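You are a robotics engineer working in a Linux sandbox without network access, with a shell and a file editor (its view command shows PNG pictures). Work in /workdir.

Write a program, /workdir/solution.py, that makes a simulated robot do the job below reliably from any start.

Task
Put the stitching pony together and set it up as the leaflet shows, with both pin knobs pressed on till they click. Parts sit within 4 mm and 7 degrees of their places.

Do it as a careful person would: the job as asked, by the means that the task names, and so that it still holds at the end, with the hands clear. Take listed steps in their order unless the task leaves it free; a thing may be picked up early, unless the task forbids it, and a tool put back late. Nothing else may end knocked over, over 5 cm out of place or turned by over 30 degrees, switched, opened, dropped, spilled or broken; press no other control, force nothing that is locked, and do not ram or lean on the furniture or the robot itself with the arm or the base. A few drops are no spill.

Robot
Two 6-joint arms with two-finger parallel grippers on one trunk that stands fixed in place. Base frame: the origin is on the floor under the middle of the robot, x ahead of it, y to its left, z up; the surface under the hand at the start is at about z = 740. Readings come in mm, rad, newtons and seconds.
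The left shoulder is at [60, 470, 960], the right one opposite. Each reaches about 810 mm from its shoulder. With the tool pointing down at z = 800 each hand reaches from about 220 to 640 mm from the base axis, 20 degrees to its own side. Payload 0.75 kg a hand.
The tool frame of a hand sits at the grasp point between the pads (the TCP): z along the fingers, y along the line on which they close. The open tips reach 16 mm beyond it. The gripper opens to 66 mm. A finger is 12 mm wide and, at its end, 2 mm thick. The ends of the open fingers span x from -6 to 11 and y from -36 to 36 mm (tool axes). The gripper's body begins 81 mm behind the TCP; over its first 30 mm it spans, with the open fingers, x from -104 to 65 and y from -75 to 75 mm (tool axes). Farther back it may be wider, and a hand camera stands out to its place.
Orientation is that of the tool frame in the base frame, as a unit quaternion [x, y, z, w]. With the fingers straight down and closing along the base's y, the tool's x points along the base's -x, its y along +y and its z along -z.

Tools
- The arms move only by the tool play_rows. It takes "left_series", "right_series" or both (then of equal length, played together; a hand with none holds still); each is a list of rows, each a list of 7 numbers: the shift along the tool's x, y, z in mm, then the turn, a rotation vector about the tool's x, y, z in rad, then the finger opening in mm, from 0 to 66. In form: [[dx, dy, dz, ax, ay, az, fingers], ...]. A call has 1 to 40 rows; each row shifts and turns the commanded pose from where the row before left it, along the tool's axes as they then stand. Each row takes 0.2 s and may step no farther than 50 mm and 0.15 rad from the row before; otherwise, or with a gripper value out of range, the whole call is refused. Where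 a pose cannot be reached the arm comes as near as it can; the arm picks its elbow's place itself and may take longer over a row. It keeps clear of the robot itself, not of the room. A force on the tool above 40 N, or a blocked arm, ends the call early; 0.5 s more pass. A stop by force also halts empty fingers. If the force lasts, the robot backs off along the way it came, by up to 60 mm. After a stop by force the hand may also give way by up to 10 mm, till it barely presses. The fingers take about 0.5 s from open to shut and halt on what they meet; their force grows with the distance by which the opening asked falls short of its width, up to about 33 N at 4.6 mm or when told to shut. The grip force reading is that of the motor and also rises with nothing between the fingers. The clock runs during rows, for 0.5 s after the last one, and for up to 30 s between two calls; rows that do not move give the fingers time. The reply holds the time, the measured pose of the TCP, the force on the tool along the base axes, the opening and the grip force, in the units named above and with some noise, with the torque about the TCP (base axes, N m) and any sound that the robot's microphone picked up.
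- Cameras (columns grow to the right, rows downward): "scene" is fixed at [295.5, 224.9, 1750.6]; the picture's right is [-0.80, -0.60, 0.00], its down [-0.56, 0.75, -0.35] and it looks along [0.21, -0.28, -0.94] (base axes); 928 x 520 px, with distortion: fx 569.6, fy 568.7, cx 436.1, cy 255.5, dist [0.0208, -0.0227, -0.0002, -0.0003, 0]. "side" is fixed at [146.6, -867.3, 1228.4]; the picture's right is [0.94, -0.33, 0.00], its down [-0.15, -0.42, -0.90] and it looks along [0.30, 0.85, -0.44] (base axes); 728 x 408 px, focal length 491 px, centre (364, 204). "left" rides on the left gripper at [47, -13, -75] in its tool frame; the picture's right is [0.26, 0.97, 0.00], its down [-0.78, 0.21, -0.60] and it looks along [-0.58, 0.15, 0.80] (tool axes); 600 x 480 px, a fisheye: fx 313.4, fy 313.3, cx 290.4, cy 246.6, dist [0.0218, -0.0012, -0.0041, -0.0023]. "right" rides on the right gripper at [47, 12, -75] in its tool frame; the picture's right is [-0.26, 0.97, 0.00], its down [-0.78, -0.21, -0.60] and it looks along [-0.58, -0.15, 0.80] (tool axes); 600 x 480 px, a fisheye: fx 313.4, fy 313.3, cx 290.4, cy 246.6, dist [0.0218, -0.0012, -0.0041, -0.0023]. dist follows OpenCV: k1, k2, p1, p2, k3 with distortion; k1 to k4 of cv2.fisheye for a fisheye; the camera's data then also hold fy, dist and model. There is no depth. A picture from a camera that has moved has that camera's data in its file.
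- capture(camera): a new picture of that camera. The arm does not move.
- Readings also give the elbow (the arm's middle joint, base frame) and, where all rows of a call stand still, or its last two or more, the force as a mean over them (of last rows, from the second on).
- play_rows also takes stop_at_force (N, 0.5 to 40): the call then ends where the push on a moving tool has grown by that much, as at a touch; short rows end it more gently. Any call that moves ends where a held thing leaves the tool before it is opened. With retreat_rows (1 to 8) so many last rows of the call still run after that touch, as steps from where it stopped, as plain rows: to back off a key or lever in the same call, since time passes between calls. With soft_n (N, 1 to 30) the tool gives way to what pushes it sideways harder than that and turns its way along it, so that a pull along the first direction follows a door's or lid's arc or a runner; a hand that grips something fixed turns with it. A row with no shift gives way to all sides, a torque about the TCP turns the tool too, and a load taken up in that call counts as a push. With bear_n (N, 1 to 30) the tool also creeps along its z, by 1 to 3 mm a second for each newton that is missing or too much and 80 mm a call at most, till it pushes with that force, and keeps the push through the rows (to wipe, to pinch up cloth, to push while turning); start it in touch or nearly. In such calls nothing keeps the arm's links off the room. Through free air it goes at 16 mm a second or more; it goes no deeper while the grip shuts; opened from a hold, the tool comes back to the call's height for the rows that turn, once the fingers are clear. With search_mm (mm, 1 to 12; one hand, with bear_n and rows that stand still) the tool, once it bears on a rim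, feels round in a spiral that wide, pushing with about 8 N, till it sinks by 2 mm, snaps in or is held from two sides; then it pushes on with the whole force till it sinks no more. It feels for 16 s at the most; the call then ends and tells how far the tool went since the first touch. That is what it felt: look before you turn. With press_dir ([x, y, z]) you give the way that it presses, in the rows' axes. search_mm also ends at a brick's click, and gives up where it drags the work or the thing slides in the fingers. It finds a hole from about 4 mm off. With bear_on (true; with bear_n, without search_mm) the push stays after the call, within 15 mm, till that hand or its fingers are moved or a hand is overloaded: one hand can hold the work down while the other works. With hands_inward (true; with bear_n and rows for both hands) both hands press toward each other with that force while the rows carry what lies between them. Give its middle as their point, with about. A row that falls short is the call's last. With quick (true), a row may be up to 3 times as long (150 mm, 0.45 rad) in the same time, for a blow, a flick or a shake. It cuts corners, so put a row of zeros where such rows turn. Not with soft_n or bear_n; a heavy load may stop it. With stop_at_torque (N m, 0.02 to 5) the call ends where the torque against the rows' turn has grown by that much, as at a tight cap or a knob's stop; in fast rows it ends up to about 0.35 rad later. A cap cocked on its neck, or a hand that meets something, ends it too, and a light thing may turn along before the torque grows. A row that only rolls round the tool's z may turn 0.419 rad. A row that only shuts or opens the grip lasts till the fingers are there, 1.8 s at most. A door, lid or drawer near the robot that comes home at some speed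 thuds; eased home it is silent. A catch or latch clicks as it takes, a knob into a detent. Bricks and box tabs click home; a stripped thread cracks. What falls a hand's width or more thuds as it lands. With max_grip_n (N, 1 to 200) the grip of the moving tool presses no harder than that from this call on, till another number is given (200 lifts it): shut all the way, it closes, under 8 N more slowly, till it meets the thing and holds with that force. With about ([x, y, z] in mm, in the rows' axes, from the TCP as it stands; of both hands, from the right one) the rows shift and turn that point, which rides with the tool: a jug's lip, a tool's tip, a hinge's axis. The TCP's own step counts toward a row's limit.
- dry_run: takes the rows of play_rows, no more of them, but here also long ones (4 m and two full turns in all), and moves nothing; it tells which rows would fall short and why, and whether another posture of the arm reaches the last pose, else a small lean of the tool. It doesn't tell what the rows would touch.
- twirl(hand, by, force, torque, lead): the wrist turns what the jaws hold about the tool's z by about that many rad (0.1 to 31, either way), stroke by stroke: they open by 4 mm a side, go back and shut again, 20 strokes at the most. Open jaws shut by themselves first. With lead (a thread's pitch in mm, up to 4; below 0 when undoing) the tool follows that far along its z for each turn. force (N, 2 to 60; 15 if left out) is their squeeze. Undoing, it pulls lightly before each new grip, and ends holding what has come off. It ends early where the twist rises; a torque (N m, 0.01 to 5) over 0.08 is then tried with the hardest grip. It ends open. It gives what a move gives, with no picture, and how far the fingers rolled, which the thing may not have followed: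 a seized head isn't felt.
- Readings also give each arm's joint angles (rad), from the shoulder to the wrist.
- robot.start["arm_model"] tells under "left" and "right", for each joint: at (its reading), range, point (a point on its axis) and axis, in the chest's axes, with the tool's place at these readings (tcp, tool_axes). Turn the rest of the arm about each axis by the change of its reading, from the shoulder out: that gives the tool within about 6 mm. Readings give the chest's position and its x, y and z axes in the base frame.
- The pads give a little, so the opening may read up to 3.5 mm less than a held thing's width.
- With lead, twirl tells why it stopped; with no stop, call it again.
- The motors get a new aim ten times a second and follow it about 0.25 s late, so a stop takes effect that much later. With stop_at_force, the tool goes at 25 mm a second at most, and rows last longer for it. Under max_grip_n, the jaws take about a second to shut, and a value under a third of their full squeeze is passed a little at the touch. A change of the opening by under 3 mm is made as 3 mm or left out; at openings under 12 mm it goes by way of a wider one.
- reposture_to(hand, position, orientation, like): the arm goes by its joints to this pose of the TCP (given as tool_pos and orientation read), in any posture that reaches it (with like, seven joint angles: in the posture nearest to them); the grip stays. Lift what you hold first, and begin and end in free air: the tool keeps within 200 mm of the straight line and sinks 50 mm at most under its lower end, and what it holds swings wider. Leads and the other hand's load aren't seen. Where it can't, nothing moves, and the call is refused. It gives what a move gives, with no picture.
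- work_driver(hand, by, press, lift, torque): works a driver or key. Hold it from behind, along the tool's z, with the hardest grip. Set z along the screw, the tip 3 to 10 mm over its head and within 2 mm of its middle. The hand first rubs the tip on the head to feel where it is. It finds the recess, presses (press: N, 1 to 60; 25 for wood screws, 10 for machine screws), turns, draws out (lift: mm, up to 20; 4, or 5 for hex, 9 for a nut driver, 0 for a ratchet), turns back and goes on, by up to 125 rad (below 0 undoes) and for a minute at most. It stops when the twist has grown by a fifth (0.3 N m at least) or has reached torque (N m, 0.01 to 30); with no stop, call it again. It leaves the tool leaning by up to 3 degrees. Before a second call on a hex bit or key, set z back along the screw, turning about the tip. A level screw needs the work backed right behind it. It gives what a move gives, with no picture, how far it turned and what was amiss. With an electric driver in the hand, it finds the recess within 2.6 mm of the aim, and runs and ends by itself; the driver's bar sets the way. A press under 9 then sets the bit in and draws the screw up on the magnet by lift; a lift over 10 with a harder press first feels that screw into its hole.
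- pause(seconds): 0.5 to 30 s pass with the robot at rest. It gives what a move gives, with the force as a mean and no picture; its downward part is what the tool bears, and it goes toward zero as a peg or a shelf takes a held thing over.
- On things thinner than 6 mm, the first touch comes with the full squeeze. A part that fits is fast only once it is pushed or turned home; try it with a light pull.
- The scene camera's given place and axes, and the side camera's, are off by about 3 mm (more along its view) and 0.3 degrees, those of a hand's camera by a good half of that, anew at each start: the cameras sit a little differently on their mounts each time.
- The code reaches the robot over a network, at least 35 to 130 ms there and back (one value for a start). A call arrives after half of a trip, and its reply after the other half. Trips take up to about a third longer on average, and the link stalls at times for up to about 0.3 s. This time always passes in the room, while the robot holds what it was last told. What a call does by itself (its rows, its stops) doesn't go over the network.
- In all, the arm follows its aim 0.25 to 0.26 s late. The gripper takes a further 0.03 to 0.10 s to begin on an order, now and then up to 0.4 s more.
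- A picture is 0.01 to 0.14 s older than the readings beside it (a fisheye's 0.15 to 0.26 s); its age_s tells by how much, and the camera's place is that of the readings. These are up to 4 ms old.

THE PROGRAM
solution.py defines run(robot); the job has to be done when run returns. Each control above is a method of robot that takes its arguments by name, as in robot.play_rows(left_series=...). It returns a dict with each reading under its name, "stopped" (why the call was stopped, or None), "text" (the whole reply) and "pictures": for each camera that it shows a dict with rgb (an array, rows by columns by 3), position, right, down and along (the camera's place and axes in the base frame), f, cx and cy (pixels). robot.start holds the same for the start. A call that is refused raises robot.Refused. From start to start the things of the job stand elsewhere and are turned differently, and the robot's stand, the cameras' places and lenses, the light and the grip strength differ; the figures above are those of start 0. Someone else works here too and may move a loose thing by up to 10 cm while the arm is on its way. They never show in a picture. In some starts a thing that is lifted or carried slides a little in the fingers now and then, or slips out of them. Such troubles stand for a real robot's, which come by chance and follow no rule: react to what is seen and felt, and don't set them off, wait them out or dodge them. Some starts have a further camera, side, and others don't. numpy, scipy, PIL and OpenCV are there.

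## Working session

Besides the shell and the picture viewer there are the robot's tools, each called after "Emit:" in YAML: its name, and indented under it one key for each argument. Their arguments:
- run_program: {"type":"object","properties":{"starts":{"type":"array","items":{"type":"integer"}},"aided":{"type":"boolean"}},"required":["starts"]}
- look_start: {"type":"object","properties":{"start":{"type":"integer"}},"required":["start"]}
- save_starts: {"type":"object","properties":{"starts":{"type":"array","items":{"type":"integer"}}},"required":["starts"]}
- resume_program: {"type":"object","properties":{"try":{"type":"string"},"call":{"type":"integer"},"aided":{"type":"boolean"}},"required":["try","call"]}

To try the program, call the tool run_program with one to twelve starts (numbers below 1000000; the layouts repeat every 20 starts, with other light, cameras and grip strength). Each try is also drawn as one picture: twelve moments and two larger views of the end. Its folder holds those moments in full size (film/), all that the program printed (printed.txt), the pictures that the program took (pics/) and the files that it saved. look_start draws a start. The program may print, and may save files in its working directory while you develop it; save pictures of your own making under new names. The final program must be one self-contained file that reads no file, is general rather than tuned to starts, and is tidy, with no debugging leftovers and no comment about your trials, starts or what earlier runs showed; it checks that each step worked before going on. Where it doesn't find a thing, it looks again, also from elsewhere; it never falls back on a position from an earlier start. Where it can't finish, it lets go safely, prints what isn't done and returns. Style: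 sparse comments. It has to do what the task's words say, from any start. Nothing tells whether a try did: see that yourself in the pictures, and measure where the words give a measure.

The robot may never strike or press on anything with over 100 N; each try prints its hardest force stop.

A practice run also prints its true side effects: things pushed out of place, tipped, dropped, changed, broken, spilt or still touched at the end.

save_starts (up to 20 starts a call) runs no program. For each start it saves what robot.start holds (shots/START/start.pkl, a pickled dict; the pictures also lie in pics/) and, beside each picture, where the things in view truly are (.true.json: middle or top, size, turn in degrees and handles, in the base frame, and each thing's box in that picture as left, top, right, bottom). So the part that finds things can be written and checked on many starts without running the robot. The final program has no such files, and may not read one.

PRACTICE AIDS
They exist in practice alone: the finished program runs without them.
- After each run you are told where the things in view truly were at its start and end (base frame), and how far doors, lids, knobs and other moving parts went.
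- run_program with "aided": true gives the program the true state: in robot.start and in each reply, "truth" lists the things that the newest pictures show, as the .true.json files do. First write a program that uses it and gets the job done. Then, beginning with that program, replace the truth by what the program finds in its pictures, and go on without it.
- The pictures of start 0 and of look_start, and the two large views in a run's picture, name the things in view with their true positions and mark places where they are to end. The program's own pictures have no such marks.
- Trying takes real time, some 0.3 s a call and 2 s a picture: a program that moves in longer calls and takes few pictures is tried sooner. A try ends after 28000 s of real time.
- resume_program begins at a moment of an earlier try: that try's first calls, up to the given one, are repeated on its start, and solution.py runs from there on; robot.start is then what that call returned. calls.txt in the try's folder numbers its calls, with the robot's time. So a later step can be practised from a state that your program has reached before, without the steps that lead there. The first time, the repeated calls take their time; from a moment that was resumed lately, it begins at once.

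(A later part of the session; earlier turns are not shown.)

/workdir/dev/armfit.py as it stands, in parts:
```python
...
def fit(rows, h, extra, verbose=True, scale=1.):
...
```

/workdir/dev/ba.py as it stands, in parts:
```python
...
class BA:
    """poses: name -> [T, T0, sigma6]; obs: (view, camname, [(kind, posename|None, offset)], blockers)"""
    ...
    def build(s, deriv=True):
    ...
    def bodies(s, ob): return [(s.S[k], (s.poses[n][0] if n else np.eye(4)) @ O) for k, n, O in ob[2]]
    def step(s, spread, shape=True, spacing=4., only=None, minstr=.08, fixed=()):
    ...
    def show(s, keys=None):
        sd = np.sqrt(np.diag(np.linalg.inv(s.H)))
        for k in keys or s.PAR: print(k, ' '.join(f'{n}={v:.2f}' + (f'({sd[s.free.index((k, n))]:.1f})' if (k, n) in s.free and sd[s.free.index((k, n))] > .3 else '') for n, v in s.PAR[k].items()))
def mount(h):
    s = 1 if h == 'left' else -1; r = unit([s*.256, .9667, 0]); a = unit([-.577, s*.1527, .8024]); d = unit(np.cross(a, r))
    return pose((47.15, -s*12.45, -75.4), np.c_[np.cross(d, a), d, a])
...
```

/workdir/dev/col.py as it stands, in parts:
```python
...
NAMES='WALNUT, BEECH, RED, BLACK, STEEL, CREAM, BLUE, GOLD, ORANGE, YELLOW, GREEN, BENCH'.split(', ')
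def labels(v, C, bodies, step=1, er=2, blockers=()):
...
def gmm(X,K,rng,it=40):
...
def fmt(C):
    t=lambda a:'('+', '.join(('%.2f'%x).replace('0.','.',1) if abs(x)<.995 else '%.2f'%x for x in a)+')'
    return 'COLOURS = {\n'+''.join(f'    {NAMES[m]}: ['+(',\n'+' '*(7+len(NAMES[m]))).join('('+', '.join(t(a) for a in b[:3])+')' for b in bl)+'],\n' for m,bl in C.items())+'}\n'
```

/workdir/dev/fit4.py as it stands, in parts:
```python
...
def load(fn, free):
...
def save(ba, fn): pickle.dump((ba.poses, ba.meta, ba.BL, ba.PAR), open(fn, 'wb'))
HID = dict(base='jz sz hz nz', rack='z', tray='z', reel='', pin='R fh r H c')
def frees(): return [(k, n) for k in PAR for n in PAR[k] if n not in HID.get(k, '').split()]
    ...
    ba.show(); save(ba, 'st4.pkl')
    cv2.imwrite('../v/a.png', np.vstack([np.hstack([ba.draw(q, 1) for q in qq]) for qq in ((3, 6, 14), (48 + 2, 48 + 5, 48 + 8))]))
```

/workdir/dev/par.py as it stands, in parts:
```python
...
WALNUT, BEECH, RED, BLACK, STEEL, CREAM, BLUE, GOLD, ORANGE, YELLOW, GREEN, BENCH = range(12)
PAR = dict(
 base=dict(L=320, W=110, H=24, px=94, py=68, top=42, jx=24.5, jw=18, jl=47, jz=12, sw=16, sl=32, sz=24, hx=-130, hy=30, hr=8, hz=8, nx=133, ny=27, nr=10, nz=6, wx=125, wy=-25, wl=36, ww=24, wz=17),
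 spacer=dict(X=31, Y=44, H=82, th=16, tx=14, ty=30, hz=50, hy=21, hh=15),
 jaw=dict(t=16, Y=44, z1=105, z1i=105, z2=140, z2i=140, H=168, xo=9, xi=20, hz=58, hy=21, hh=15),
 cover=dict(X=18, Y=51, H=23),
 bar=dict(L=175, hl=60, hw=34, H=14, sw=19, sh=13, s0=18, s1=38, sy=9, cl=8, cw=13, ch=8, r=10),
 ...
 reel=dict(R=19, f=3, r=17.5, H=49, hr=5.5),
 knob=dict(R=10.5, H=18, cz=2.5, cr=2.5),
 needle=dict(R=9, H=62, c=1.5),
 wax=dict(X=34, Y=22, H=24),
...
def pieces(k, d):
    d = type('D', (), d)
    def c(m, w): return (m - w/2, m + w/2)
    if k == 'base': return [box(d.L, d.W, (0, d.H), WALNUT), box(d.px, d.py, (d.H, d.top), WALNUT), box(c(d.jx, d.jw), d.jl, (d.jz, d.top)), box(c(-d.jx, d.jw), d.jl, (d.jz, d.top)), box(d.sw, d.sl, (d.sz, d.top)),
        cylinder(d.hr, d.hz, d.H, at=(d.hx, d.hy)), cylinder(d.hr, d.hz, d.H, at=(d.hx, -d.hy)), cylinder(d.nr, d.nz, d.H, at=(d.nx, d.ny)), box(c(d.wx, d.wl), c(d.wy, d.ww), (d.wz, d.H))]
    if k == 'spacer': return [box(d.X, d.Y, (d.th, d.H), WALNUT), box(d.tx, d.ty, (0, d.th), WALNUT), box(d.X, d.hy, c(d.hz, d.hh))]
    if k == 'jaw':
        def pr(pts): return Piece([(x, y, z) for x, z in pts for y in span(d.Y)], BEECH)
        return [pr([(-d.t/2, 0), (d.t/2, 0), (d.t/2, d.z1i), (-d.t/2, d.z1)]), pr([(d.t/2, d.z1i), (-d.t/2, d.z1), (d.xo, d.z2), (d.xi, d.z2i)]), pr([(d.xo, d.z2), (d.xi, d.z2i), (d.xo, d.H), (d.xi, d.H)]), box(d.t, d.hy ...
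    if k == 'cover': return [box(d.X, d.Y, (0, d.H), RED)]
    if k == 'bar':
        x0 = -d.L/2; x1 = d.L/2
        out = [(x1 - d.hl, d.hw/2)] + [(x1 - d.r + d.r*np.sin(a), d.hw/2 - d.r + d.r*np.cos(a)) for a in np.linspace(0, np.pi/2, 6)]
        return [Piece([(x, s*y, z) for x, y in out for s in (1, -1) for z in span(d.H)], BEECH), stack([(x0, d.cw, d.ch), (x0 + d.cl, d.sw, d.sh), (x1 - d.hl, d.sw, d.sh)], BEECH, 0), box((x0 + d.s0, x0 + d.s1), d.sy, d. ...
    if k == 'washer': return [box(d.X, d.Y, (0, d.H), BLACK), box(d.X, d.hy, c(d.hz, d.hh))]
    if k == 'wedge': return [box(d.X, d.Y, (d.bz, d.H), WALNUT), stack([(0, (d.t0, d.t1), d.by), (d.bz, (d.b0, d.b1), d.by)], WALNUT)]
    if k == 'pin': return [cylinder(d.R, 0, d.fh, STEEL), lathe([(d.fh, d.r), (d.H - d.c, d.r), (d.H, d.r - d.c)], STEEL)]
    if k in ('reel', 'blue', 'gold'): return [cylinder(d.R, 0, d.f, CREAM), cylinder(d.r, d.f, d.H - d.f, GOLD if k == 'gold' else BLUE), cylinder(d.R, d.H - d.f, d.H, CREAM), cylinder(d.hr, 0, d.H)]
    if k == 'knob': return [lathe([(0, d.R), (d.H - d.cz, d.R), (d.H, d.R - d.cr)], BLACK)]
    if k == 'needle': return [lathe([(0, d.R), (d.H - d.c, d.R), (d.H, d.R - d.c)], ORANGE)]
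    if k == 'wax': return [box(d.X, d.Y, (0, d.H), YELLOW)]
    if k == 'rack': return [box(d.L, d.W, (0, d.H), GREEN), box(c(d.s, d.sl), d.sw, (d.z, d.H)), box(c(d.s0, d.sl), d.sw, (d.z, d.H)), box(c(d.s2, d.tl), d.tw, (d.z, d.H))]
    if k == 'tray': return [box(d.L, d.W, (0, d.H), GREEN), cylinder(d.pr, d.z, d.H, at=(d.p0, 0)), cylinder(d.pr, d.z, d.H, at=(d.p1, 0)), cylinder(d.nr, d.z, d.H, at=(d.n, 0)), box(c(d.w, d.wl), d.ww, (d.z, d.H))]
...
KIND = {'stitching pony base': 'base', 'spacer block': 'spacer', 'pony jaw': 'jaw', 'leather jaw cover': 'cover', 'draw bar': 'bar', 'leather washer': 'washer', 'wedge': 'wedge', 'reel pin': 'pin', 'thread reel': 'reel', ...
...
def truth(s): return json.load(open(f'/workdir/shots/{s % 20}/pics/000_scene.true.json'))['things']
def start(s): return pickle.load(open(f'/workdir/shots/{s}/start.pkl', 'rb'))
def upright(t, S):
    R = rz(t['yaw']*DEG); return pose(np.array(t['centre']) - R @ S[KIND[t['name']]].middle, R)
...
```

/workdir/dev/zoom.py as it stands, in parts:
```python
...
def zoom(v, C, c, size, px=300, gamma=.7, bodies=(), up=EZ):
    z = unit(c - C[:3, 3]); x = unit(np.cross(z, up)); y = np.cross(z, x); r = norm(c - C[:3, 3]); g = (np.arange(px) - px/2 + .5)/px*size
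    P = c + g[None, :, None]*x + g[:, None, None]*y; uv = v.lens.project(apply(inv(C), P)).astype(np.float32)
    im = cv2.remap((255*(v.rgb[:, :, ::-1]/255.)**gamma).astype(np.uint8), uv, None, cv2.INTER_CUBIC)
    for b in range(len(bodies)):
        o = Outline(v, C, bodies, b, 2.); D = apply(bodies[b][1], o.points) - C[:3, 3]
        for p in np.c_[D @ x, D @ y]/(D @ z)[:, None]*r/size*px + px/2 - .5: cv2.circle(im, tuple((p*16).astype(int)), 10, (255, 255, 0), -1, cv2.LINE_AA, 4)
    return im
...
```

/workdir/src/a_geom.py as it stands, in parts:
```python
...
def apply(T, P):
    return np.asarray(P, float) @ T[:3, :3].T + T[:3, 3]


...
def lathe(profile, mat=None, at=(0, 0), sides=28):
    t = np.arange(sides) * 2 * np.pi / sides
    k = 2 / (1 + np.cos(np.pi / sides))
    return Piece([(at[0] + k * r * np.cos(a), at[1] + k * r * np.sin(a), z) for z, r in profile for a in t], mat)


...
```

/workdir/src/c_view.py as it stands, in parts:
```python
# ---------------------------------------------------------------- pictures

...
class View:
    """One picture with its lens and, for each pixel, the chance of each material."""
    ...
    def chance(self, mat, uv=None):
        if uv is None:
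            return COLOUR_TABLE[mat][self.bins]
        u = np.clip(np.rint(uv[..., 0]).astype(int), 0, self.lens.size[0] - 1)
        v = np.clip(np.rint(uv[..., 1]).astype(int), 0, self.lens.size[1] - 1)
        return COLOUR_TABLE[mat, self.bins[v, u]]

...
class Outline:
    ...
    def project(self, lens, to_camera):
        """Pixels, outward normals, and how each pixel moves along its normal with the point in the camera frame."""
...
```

View /workdir/v/a.png

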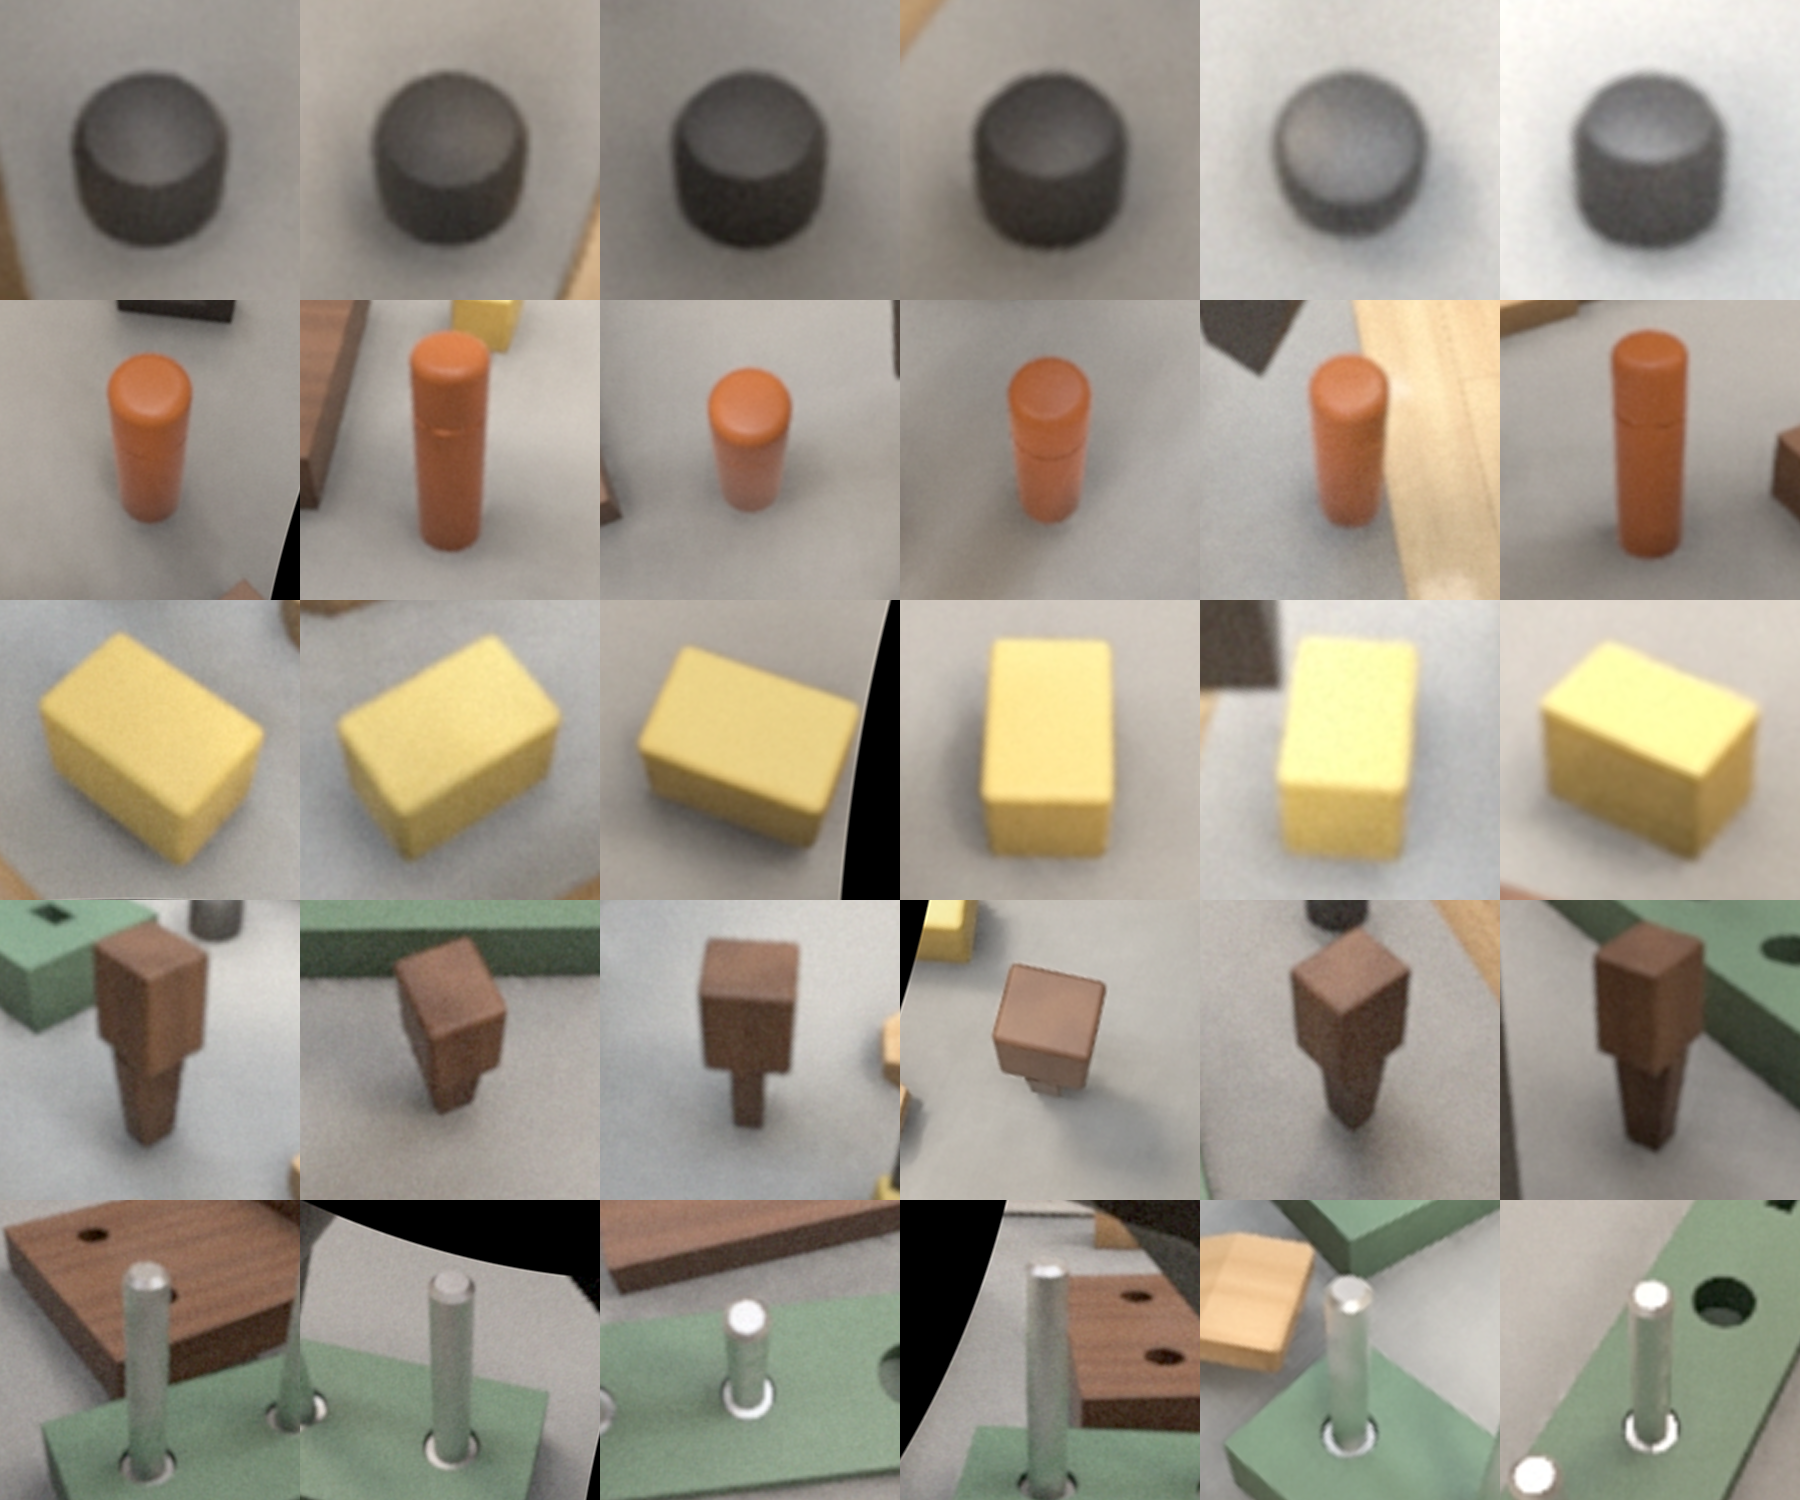

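View /workdir/v/b.png

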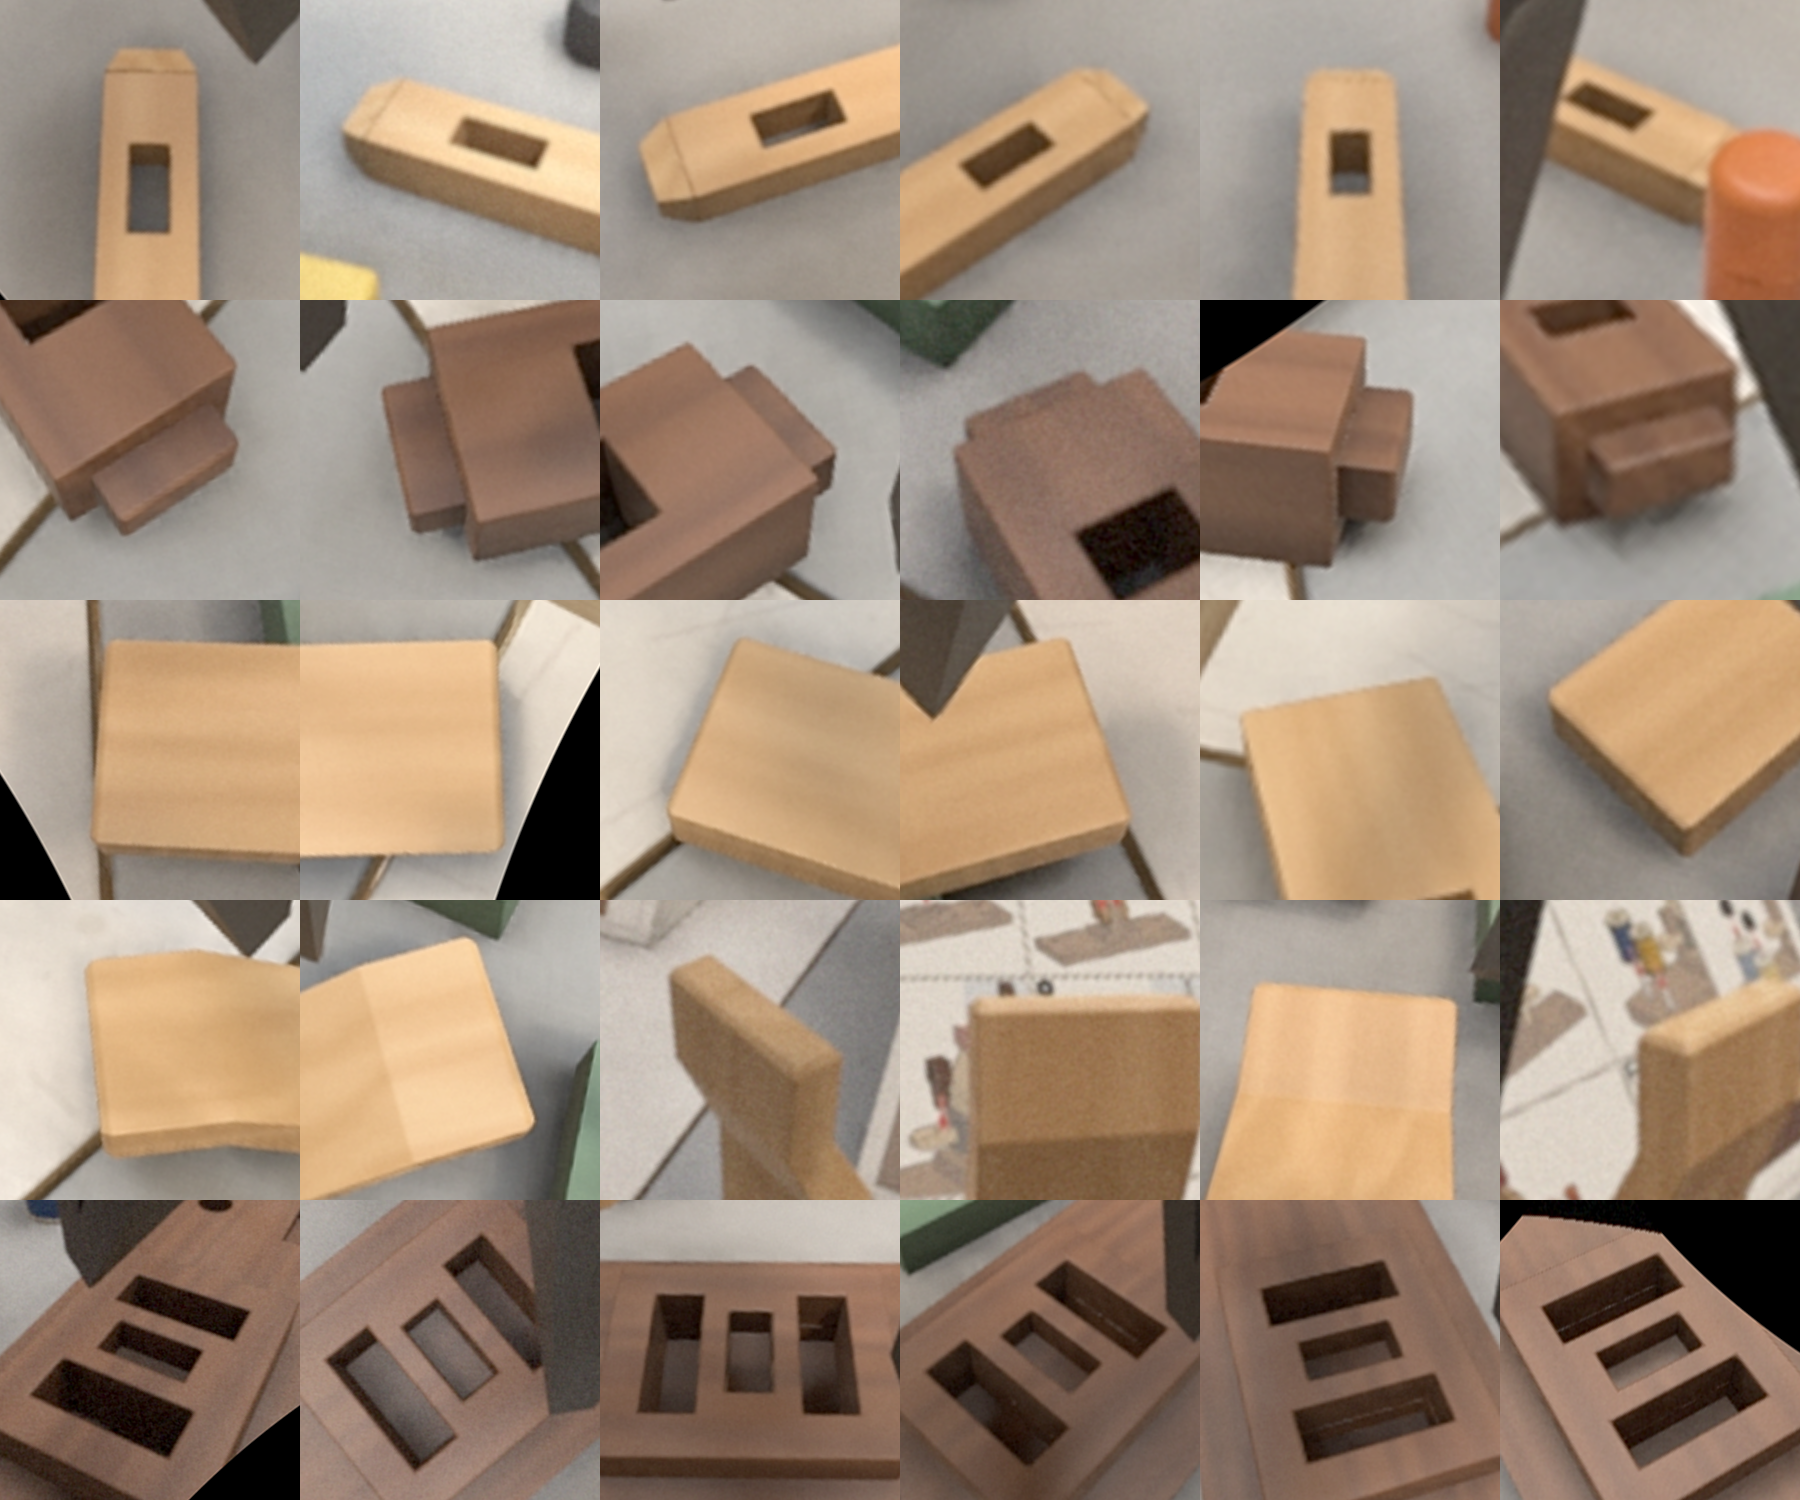

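```bash
cd /workdir/dev
python3 - <<'E'
s=open('par.py').read()
s=s.replace("base=dict(L=320,","base=dict(f=1.5, L=320,").replace("box(d.L, d.W, (0, d.H), WALNUT), box(d.px","box(d.L, d.W, (d.f, d.H), WALNUT), box(d.px")
s=s.replace("knob=dict(R=10.5, H=18, cz=2.5, cr=2.5)","knob=dict(R=10.5, H=18, z1=13, r1=9.5, z2=16.5, r2=6, r3=2, r0=9.7)").replace("lathe([(0, d.R), (d.H - d.cz, d.R), (d.H, d.R - d.cr)], BLACK)","lathe([(0, d.R), (d.z1, d.R), (d.z2, d.r2), (d.H, d.r3)], BLACK)")
s=s.replace("needle=dict(R=9, H=62, c=1.5)","needle=dict(R=9, H=62, c=2.5, cr=2.)").replace("(d.H, d.R - d.c)], ORANGE)","(d.H, d.R - d.cr)], ORANGE)")
open('par.py','w').write(s)
E
cat > fit6.py <<'E'
from fit4 import *
HID.update(base='jz sz hz nz', pin='R fh', knob='r3 H r1 r0', needle='H')
ba = load('st5.pkl', frees()); PAR['knob'].update(H=18); PAR['needle'].update(H=62, c=2.5); PAR['base'].update(H=23.5, top=41.5, jz=13.5, sz=28.5, hz=7.5, nz=7.5, wz=16); PAR['pin'].update(fh=16)
ba.P0 = copy.deepcopy(PAR); ba.build()
for n, p in ba.poses.items():
    if '.' in n and p[0][2, 2] > .999:
        k = [k for k, nn, _ in ba.BL[int(n.split('.')[0])] if nn == n]
        if k and k[0] in ('base', 'tray', 'rack', 'blue', 'gold', 'cover', 'washer', 'needle', 'knob', 'wedge'):
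            p[1][2, 3] = 740; p[2][2] = .05; p[0][2, 3] = 740
        elif k: p[0][2, 3] += 1
    else: p[0][2, 3] += 1
for sp in (2.5, 2, 1.5, 1.5, 1.2, 1.2): r = ba.step(sp, 1, 5.)
print(r); ba.show(); save(ba, 'st6.pkl')
for k in PAR:
    v = np.sum([v for (q, b), v in ba.stat.items() if ba.obs[q][2][b][0] in ((k,) if k != 'reel' else ('blue', 'gold'))], 0); print(k, (v/v[0]).round(2)[1:], end='; ')
Cov = np.linalg.inv(ba.H); import armfit
rowsets = {}
for st in (0, 2, 12):
    for h in HANDS:
        rows = []
        for s, j, hh, read, cmd in ba.meta:
            if s == st and hh == h:
                n = f'{s}c{j}'; i = ba.ix[n]; C = Cov[i:i + 6, i:i + 6]
                if np.sqrt(np.diag(C)[:3]).max() < .8: rows.append((ba.poses[n][0], read, np.linalg.cholesky(np.linalg.inv(C + np.diag([.3**2]*3 + [.002**2]*3))).T, cmd[h]))
        rowsets[st, h] = rows
pickle.dump(rowsets, open('rows.pkl', 'wb'))
E
time python3 fit6.py; cat > /tmp/af.py <<'E'
import sys; sys.path.insert(0,'/workdir/dev')
from armfit import *
R=pickle.load(open('/workdir/dev/rows.pkl','rb'))
for (st,h),rows in R.items():
    print('--',st)
    for extra in ((),('flex','base','link')): fit(rows,h,extra)
E
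python3 /tmp/af.py
```

```text
[105410  99807  89502]
base f=1.56 L=319.92 W=110.02 H=23.91 px=91.26 py=71.64 top=41.61 jx=24.03 jw=17.39 jl=45.35 jz=13.50 sw=15.43 sl=31.35 sz=28.50 hx=-128.08 hy=28.04 hr=7.50 hz=7.50 nx=126.04 ny=26.99 nr=9.58 nz=7.50 wx=126.07 wy=-26.04 wl=35.63 ww=23.63 wz=16.66
spacer X=30.95 Y=43.70 H=81.70 th=12.14 tx=13.37 ty=29.65 hz=47.86 hy=21.97 hh=16.13
jaw t=15.97 Y=43.70 z1=110.52(0.3) z1i=111.68(0.3) z2=141.96(0.3) z2i=140.71(0.3) H=166.61 xo=8.97 xi=19.66 hz=63.31 hy=21.79 hh=15.97
cover X=18.05 Y=50.42 H=22.51
bar L=174.78 hl=56.13 hw=33.44 H=13.67 sw=19.72 sh=14.09 s0=23.67 s1=43.15 sy=9.03 cl=6.59 cw=13.68 ch=8.35 r=11.78
washer X=11.75 Y=39.53 H=33.57 hy=22.46 hh=16.24 hz=16.81
wedge X=16.44 Y=19.58 H=55.52 bz=30.30 by=7.93 b0=-8.77 b1=8.80 t0=-4.47 t1=4.57
pin R=7.00 fh=16.00 r=4.95 H=78.35 c=1.49
reel R=19.02 f=3.09 r=17.77 H=48.88 hr=5.47
knob R=10.40 H=18.00 z1=12.70 r1=9.50 z2=16.38 r2=8.49 r3=2.00 r0=9.70
needle R=8.84 H=62.00 c=2.24 cr=1.42
wax X=33.18 Y=21.24 H=22.86
rack L=229.98 W=71.57 H=23.91 s=77.92 s0=-0.07 sl=46.23 sw=18.28 s2=-78.06 tl=32.29 tw=18.27 z=7.00
tray L=189.92 W=51.95 H=24.08 p0=-72.00 p1=-26.07 pr=7.94 n=21.99 nr=9.90 w=71.97 wl=15.25 ww=9.70 z=7.00
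base [0.96 0.88]; spacer [0.98 0.87]; jaw [0.83 0.72]; cover [0.99 0.93]; bar [0.96 0.89]; washer [0.96 0.82]; wedge [0.98 0.84]; pin [0.96 0.81]; reel [0.99 0.77]; knob [0.83 0.7 ]; needle [0.91 0.79]; wax [1.   0.93]; rack [0.97 0.89]; tray [0.99 0.94]; -- 0
left () 21 mad [0.75 0.96 0.86 0.13 0.1  0.07] 
    off [ 0.1  -0.37  0.78 -1.24 -1.34 -0.87] mount [-0.29 -0.3  -1.4 ] [ 0.02 -0.06 -0.04]
left ('flex', 'base', 'link') 21 mad [0.29 0.23 0.15 0.06 0.07 0.05] 
    off [ 0.2  -0.1  -0.7  -0.86 -0.53 -0.91] mount [-0.31 -1.36 -0.18] [-0.   -0.04 -0.03] flex [-0.12  0.37  0.38 -0.43] base [-4.48  1.79 -0.4 ] [-0.07  0.49] link [-0.09  0.49]
-- 0
right () 25 mad [1.39 1.14 1.   0.11 0.17 0.09] 
    off [-0.01 -0.45  0.73  0.85 -1.32 -0.68] mount [ 0.61  0.68 -0.21] [-0.13  0.08  0.04]
right ('flex', 'base', 'link') 25 mad [0.23 0.24 0.18 0.05 0.1  0.06] 
    off [-0.19 -0.53 -0.19  0.54 -0.86 -0.74] mount [0.76 0.96 0.42] [-0.1   0.05  0.02] flex [ 0.01  0.11  0.52 -0.62] base [-4.29 -0.52 -0.73] [0.07 0.56] link [0.14 0.02]
-- 2
left () 23 mad [1.7  2.12 1.71 0.14 0.14 0.09] 
    off [ 0.22 -0.84  1.34 -1.95 -2.63 -1.45] mount [-0.3   1.04  1.71] [ 0.04 -0.07 -0.05]
left ('flex', 'base', 'link') 23 mad [0.35 0.16 0.14 0.06 0.1  0.05] 
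    off [ 0.69 -0.49 -0.1  -1.65 -1.76 -1.15] mount [-0.47  0.9   2.42] [ 0.04 -0.03 -0.02] flex [ 0.25 -0.15 -0.96 -0.83] base [-7.44  0.52 -1.21] [-0.19  0.33] link [0.17 0.38]
-- 2
right () 23 mad [0.63 1.   0.89 0.15 0.12 0.1 ] 
    off [ 1.74  0.36 -0.62 -4.71  0.09  3.03] mount [ 1.78 -0.55  3.08] [0.   0.07 0.04]
right ('flex', 'base', 'link') 23 mad [0.22 0.23 0.17 0.05 0.07 0.06] 
    off [ 1.17  0.1  -0.04 -4.16 -0.32  2.27] mount [1.56 0.64 1.27] [-0.01  0.1   0.05] flex [ 0.41 -0.5  -0.9   0.07] base [-2.24  4.42 -0.56] [-0.28 -0.31] link [-0.14  0.24]
-- 12
left () 23 mad [0.72 0.81 0.43 0.07 0.09 0.07] 
    off [ 0.22  0.18 -0.36 -0.08  1.01 -2.14] mount [-0.61  0.83  1.62] [ 0.11 -0.21 -0.12]
left ('flex', 'base', 'link') 23 mad [0.27 0.3  0.23 0.06 0.1  0.03] 
    off [ 0.04 -0.16 -0.02 -0.16  0.83 -2.29] mount [-0.56  0.53  1.65] [ 0.1  -0.23 -0.13] flex [ 0.    0.25 -1.25 -0.33] base [2.31 0.31 0.75] [0.18 0.05] link [0.16 0.14]
-- 12
right () 22 mad [1.76 0.51 0.75 0.12 0.1  0.08] 
    off [-0.58  0.32 -0.51  0.68  1.36 -1.21] mount [-0.25 -3.14  0.94] [-0.23 -0.03 -0.02]
right ('flex', 'base', 'link') 22 mad [0.23 0.19 0.21 0.07 0.04 0.06] 
    off [-0.12 -0.03  0.68  0.71  1.18 -0.78] mount [ 0.12 -2.25 -0.33] [-0.2  -0.01 -0.01] flex [ 0.83 -2.32  1.14  0.98] base [ 4.48 -1.67 -1.27] [ 0.2  -0.38] link [-0.59  0.41]
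real	1m0.926s
user	1m4.393s
sys	0m2.473s
```

```bash
cd /workdir/dev; cat > /tmp/af.py <<'E'
import sys; sys.path.insert(0,'/workdir/dev')
from armfit import *
R=pickle.load(open('/workdir/dev/rows.pkl','rb'))
for extra in (('base',),('base','lash'),('base','flex'),('base','gain')):
    Es=[];T=[]
    for (st,h),rows in R.items():
        th,E=fit(rows,h,extra,False); Es.append(E); T.append(th)
    E=np.vstack(Es); print(extra,'rms',E.std(0),'mad',1.48*np.median(np.abs(E),0)); T=np.array(T)
    if extra==('base',): print(np.c_[T[:,:6]*57.3,T[:,22:25],T[:,25:27]*57.3])
    if 'lash' in extra: print(T[:,29:35]*57.3)
    if 'gain' in extra: print(T[:,16:22]*57.3)
E
python3 /tmp/af.py
```

```text
('base',) rms [0.65 0.53 0.43 0.09 0.1  0.06] mad [0.26 0.22 0.19 0.07 0.08 0.06]
[[ 0.21 -0.3  -0.59 -0.87 -0.44 -0.89 -4.18  1.32 -1.62 -0.05  0.52]
 [-0.19 -0.5  -0.15  0.54 -0.91 -0.74 -4.25 -0.5  -0.25  0.07  0.56]
 [ 0.69 -0.31 -0.13 -1.64 -1.88 -1.15 -7.25  0.37 -0.24 -0.18  0.35]
 [ 1.17  0.42 -0.19 -4.17 -0.41  2.28 -2.28  4.39  0.09 -0.27 -0.32]
 [ 0.04 -0.14  0.04 -0.15  0.81 -2.29  2.41  0.17  0.79  0.19  0.06]
 [-0.11  0.39  0.14  0.72  1.08 -0.78  4.56 -1.7  -0.17  0.2  -0.38]]
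('base', 'lash') rms [0.65 0.51 0.43 0.09 0.1  0.06] mad [0.28 0.22 0.2  0.07 0.07 0.05]
[[-0.01  0.04 -0.01  0.   -0.01  0.02]
 [ 0.   -0.    0.01 -0.    0.   -0.02]
 [ 0.01 -0.   -0.01  0.01 -0.01  0.01]
 [ 0.    0.01 -0.   -0.01 -0.01  0.01]
 [ 0.01  0.    0.01  0.02  0.01  0.03]
 [ 0.    0.01  0.01  0.04  0.03  0.02]]
('base', 'flex') rms [0.64 0.52 0.43 0.09 0.1  0.06] mad [0.27 0.22 0.21 0.06 0.08 0.05]
('base', 'gain') rms [0.63 0.53 0.43 0.09 0.1  0.06] mad [0.28 0.22 0.2  0.06 0.08 0.05]
[[ 0.11 -0.06 -0.01  0.3   0.04  0.  ]
 [ 0.04  0.01 -0.02  0.04  0.    0.01]
 [ 0.04  0.14  0.12  0.47  0.24  0.  ]
 [ 0.04  0.07  0.    0.32  0.04  0.01]
 [-0.03  0.01  0.03  0.25  0.06 -0.01]
 [-0.07  0.19  0.22 -0.36  0.22 -0.  ]]
```

```bash
cd /workdir/dev
cat > col2.py <<'E'
from fit4 import *
from col import *
ba = load('st6.pkl', []); rng = np.random.default_rng(0); X = {m: [] for m in range(12)}
for q, ob in enumerate(ba.obs):
    v = ob[0]; C = ba.poses[ob[1]][0]; hand = v.name in HANDS
    for m, F in labels(v, C, ba.bodies(ob), 2 if hand else 1, 1 if hand else 2, [(sh, C @ O) for sh, O in ob[3]]).items():
        X[m].append(F[rng.permutation(len(F))[:int(min(len(F), 8*len(F)**.5)*(1 if hand else 3))]])
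S = ba.S
for st in range(20):
    s = start(st)
    for c in ('scene', 'side'):
        v = View(c, s['pictures'][c]); B = [(S[KIND[t['name']]], upright(t, S)) for t in truth(st) if t['tilt'] < 2 and KIND[t['name']] not in ('jaw', 'reel')]
        for t in truth(st):
            if KIND[t['name']] == 'reel':
                uv = v.lens.project(apply(inv(v.nominal), np.array([t['centre']]) - [0, 0, 8]))
                k = 'blue' if v.chance(BLUE, uv)[0] > .5 else 'gold' if v.chance(GOLD, uv)[0] > .5 else None
                if k: B.append((S[k], upright(t, S)))
        for m, F in labels(v, v.nominal, B, 1, 2).items():
            if m != BENCH: X[m].append(F[np.abs(F[:, :2]).max(1) > (.1 if m not in (BLACK, CREAM) else -1)][::max(1, len(F)//300)])
X = {m: np.vstack(x) for m, x in X.items() if x}; pickle.dump(X, open('colours.pkl', 'wb'))
im = np.zeros((3*300, 4*440, 3), np.uint8)
for m, F in X.items():
    a = np.histogram2d(F[:, 2], F[:, 0], (100, 73), [(-2.4, .8), (-.6, 1.4)])[0][::-1]; b = np.histogram2d(F[:, 2], F[:, 1], (100, 73), [(-2.4, .8), (-1.6, 1.)])[0][::-1]
    t = np.hstack([a, b]); t = cv2.resize((255*(t/t.max())**.35).astype(np.uint8), (440, 300), interpolation=cv2.INTER_NEAREST); t = cv2.applyColorMap(t, cv2.COLORMAP_TURBO)
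    for x in (66, 220, 220 + 135): cv2.line(t, (x, 0), (x, 300), (255, 255, 255))
    cv2.line(t, (0, 75), (440, 75), (255, 255, 255)); cv2.putText(t, NAMES[m] + str(len(F)), (5, 20), 0, .6, (255, 255, 255), 2); im[m//4*300:m//4*300 + 300, m%4*440:m%4*440 + 440] = t
cv2.imwrite('../v/a.png', im)
E
time python3 col2.py
```

```text
real	0m43.991s
user	0m47.610s
sys	0m1.449s
```

View /workdir/v/a.png

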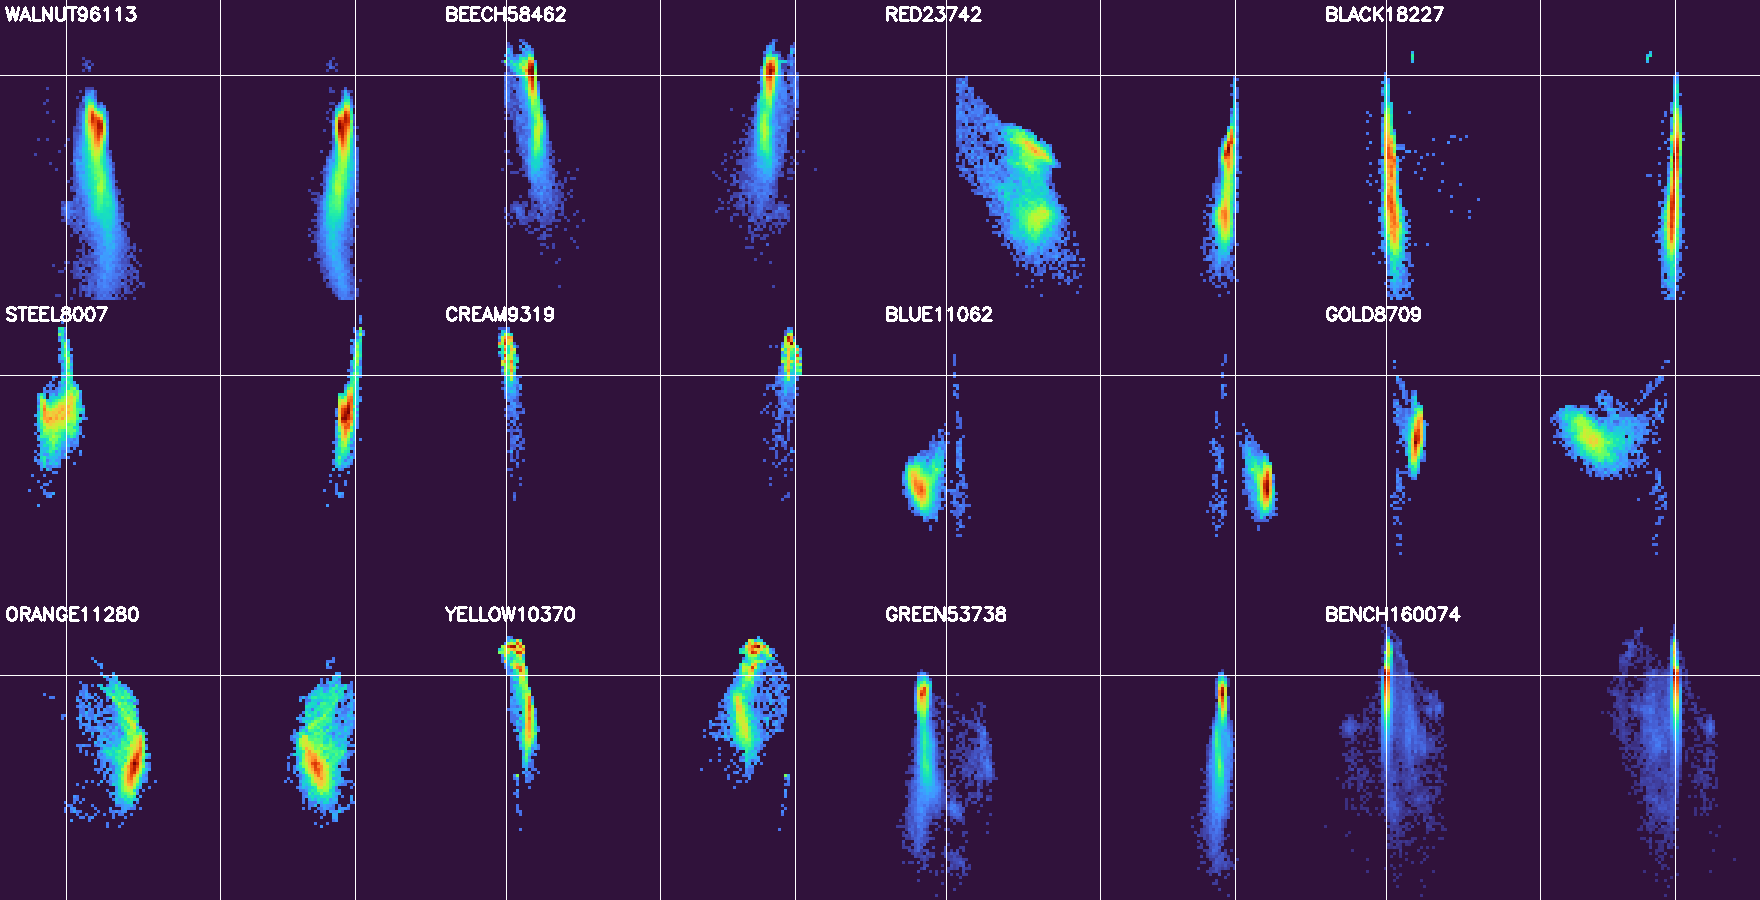

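```bash
cd /workdir/dev; cat > col3.py <<'E'
from col import *
X = pickle.load(open('colours.pkl', 'rb')); rng = np.random.default_rng(0); C = {}
flt = {BENCH: lambda F: np.abs(F[:, :2]).max(1) < .12, GREEN: lambda F: F[:, 0] < -.05, BLUE: lambda F: F[:, 1] > .03, GOLD: lambda F: F[:, 1] < -.3, RED: lambda F: F[:, 0] > .4, WALNUT: lambda F: (F[:, 0] > .08) & (F[:, 2] > -2),
       BEECH: lambda F: F[:, 1] < -.08, ORANGE: lambda F: F[:, 0] > .3, BLACK: lambda F: np.abs(F[:, :2]).max(1) < .2, YELLOW: lambda F: F[:, 1] < -.2, CREAM: lambda F: F[:, 2] > -.3}
for m in sorted(X):
    if m == STEEL: continue
    F = X[m][flt[m](X[m])]; F = F[rng.permutation(len(F))[:8000]]
    C[m] = [(mu, np.hypot(sd*1.15, [.012, .018, .05]), sl, w) for mu, sd, sl, w in gmm(F, 1 if m in (BLUE, GOLD, BLACK, CREAM) else 2, rng)]
    print(NAMES[m], [round(c[3], 2) for c in C[m]])
print(fmt(C)); open('/tmp/colours.txt', 'w').write(fmt(C))
E
python3 col3.py | sed 's/np.float64//g'
```

```text
WALNUT [(0.45), (0.55)]
BEECH [(0.27), (0.73)]
RED [(0.56), (0.44)]
BLACK [(1.0)]
CREAM [(1.0)]
BLUE [(1.0)]
GOLD [(1.0)]
ORANGE [(0.69), (0.31)]
YELLOW [(0.44), (0.56)]
GREEN [(0.28), (0.72)]
BENCH [(0.08), (0.92)]
COLOURS = {
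    WALNUT: [((.27, -.15, -.93), (.05, .05, .40), (-.12, .15)),
             ((.28, -.16, -.56), (.04, .04, .16), (-.16, .15))],
    BEECH: [((.28, -.37, -.62), (.04, .06, .25), (-.01, -.01)),
            ((.22, -.30, -.01), (.03, .04, .16), (-.08, .04))],
    RED: [((.78, -.12, -1.45), (.12, .05, .25), (-.20, .09)),
          ((.77, -.09, -.80), (.09, .04, .15), (-.50, .15))],
    BLACK: [((.04, -.02, -1.19), (.04, .04, .45), (-.05, .05))],
    CREAM: [((.01, -.06, .24), (.04, .06, .18), (-.09, -.00))],
    BLUE: [((-.24, .36, -1.19), (.06, .05, .15), (-.10, -.04))],
    GOLD: [((.28, -.98, -.67), (.03, .16, .17), (.09, -.56))],
    ORANGE: [((.62, -.49, -.95), (.04, .07, .19), (.15, -.29)),
             ((.52, -.34, -.66), (.07, .10, .36), (-.02, -.04))],
    YELLOW: [((.20, -.64, -.47), (.03, .07, .21), (.00, -.19)),
             ((.09, -.50, .19), (.05, .07, .17), (-.17, .19))],
    GREEN: [((-.19, -.20, -.93), (.04, .05, .27), (-.02, -.00)),
            ((-.22, -.16, -.23), (.03, .03, .14), (.01, -.03))],
    BENCH: [((.02, -.02, -.34), (.02, .03, .27), (-.01, .00)),
            ((.00, .00, -.06), (.02, .03, .20), (.03, -.04))],
}
```

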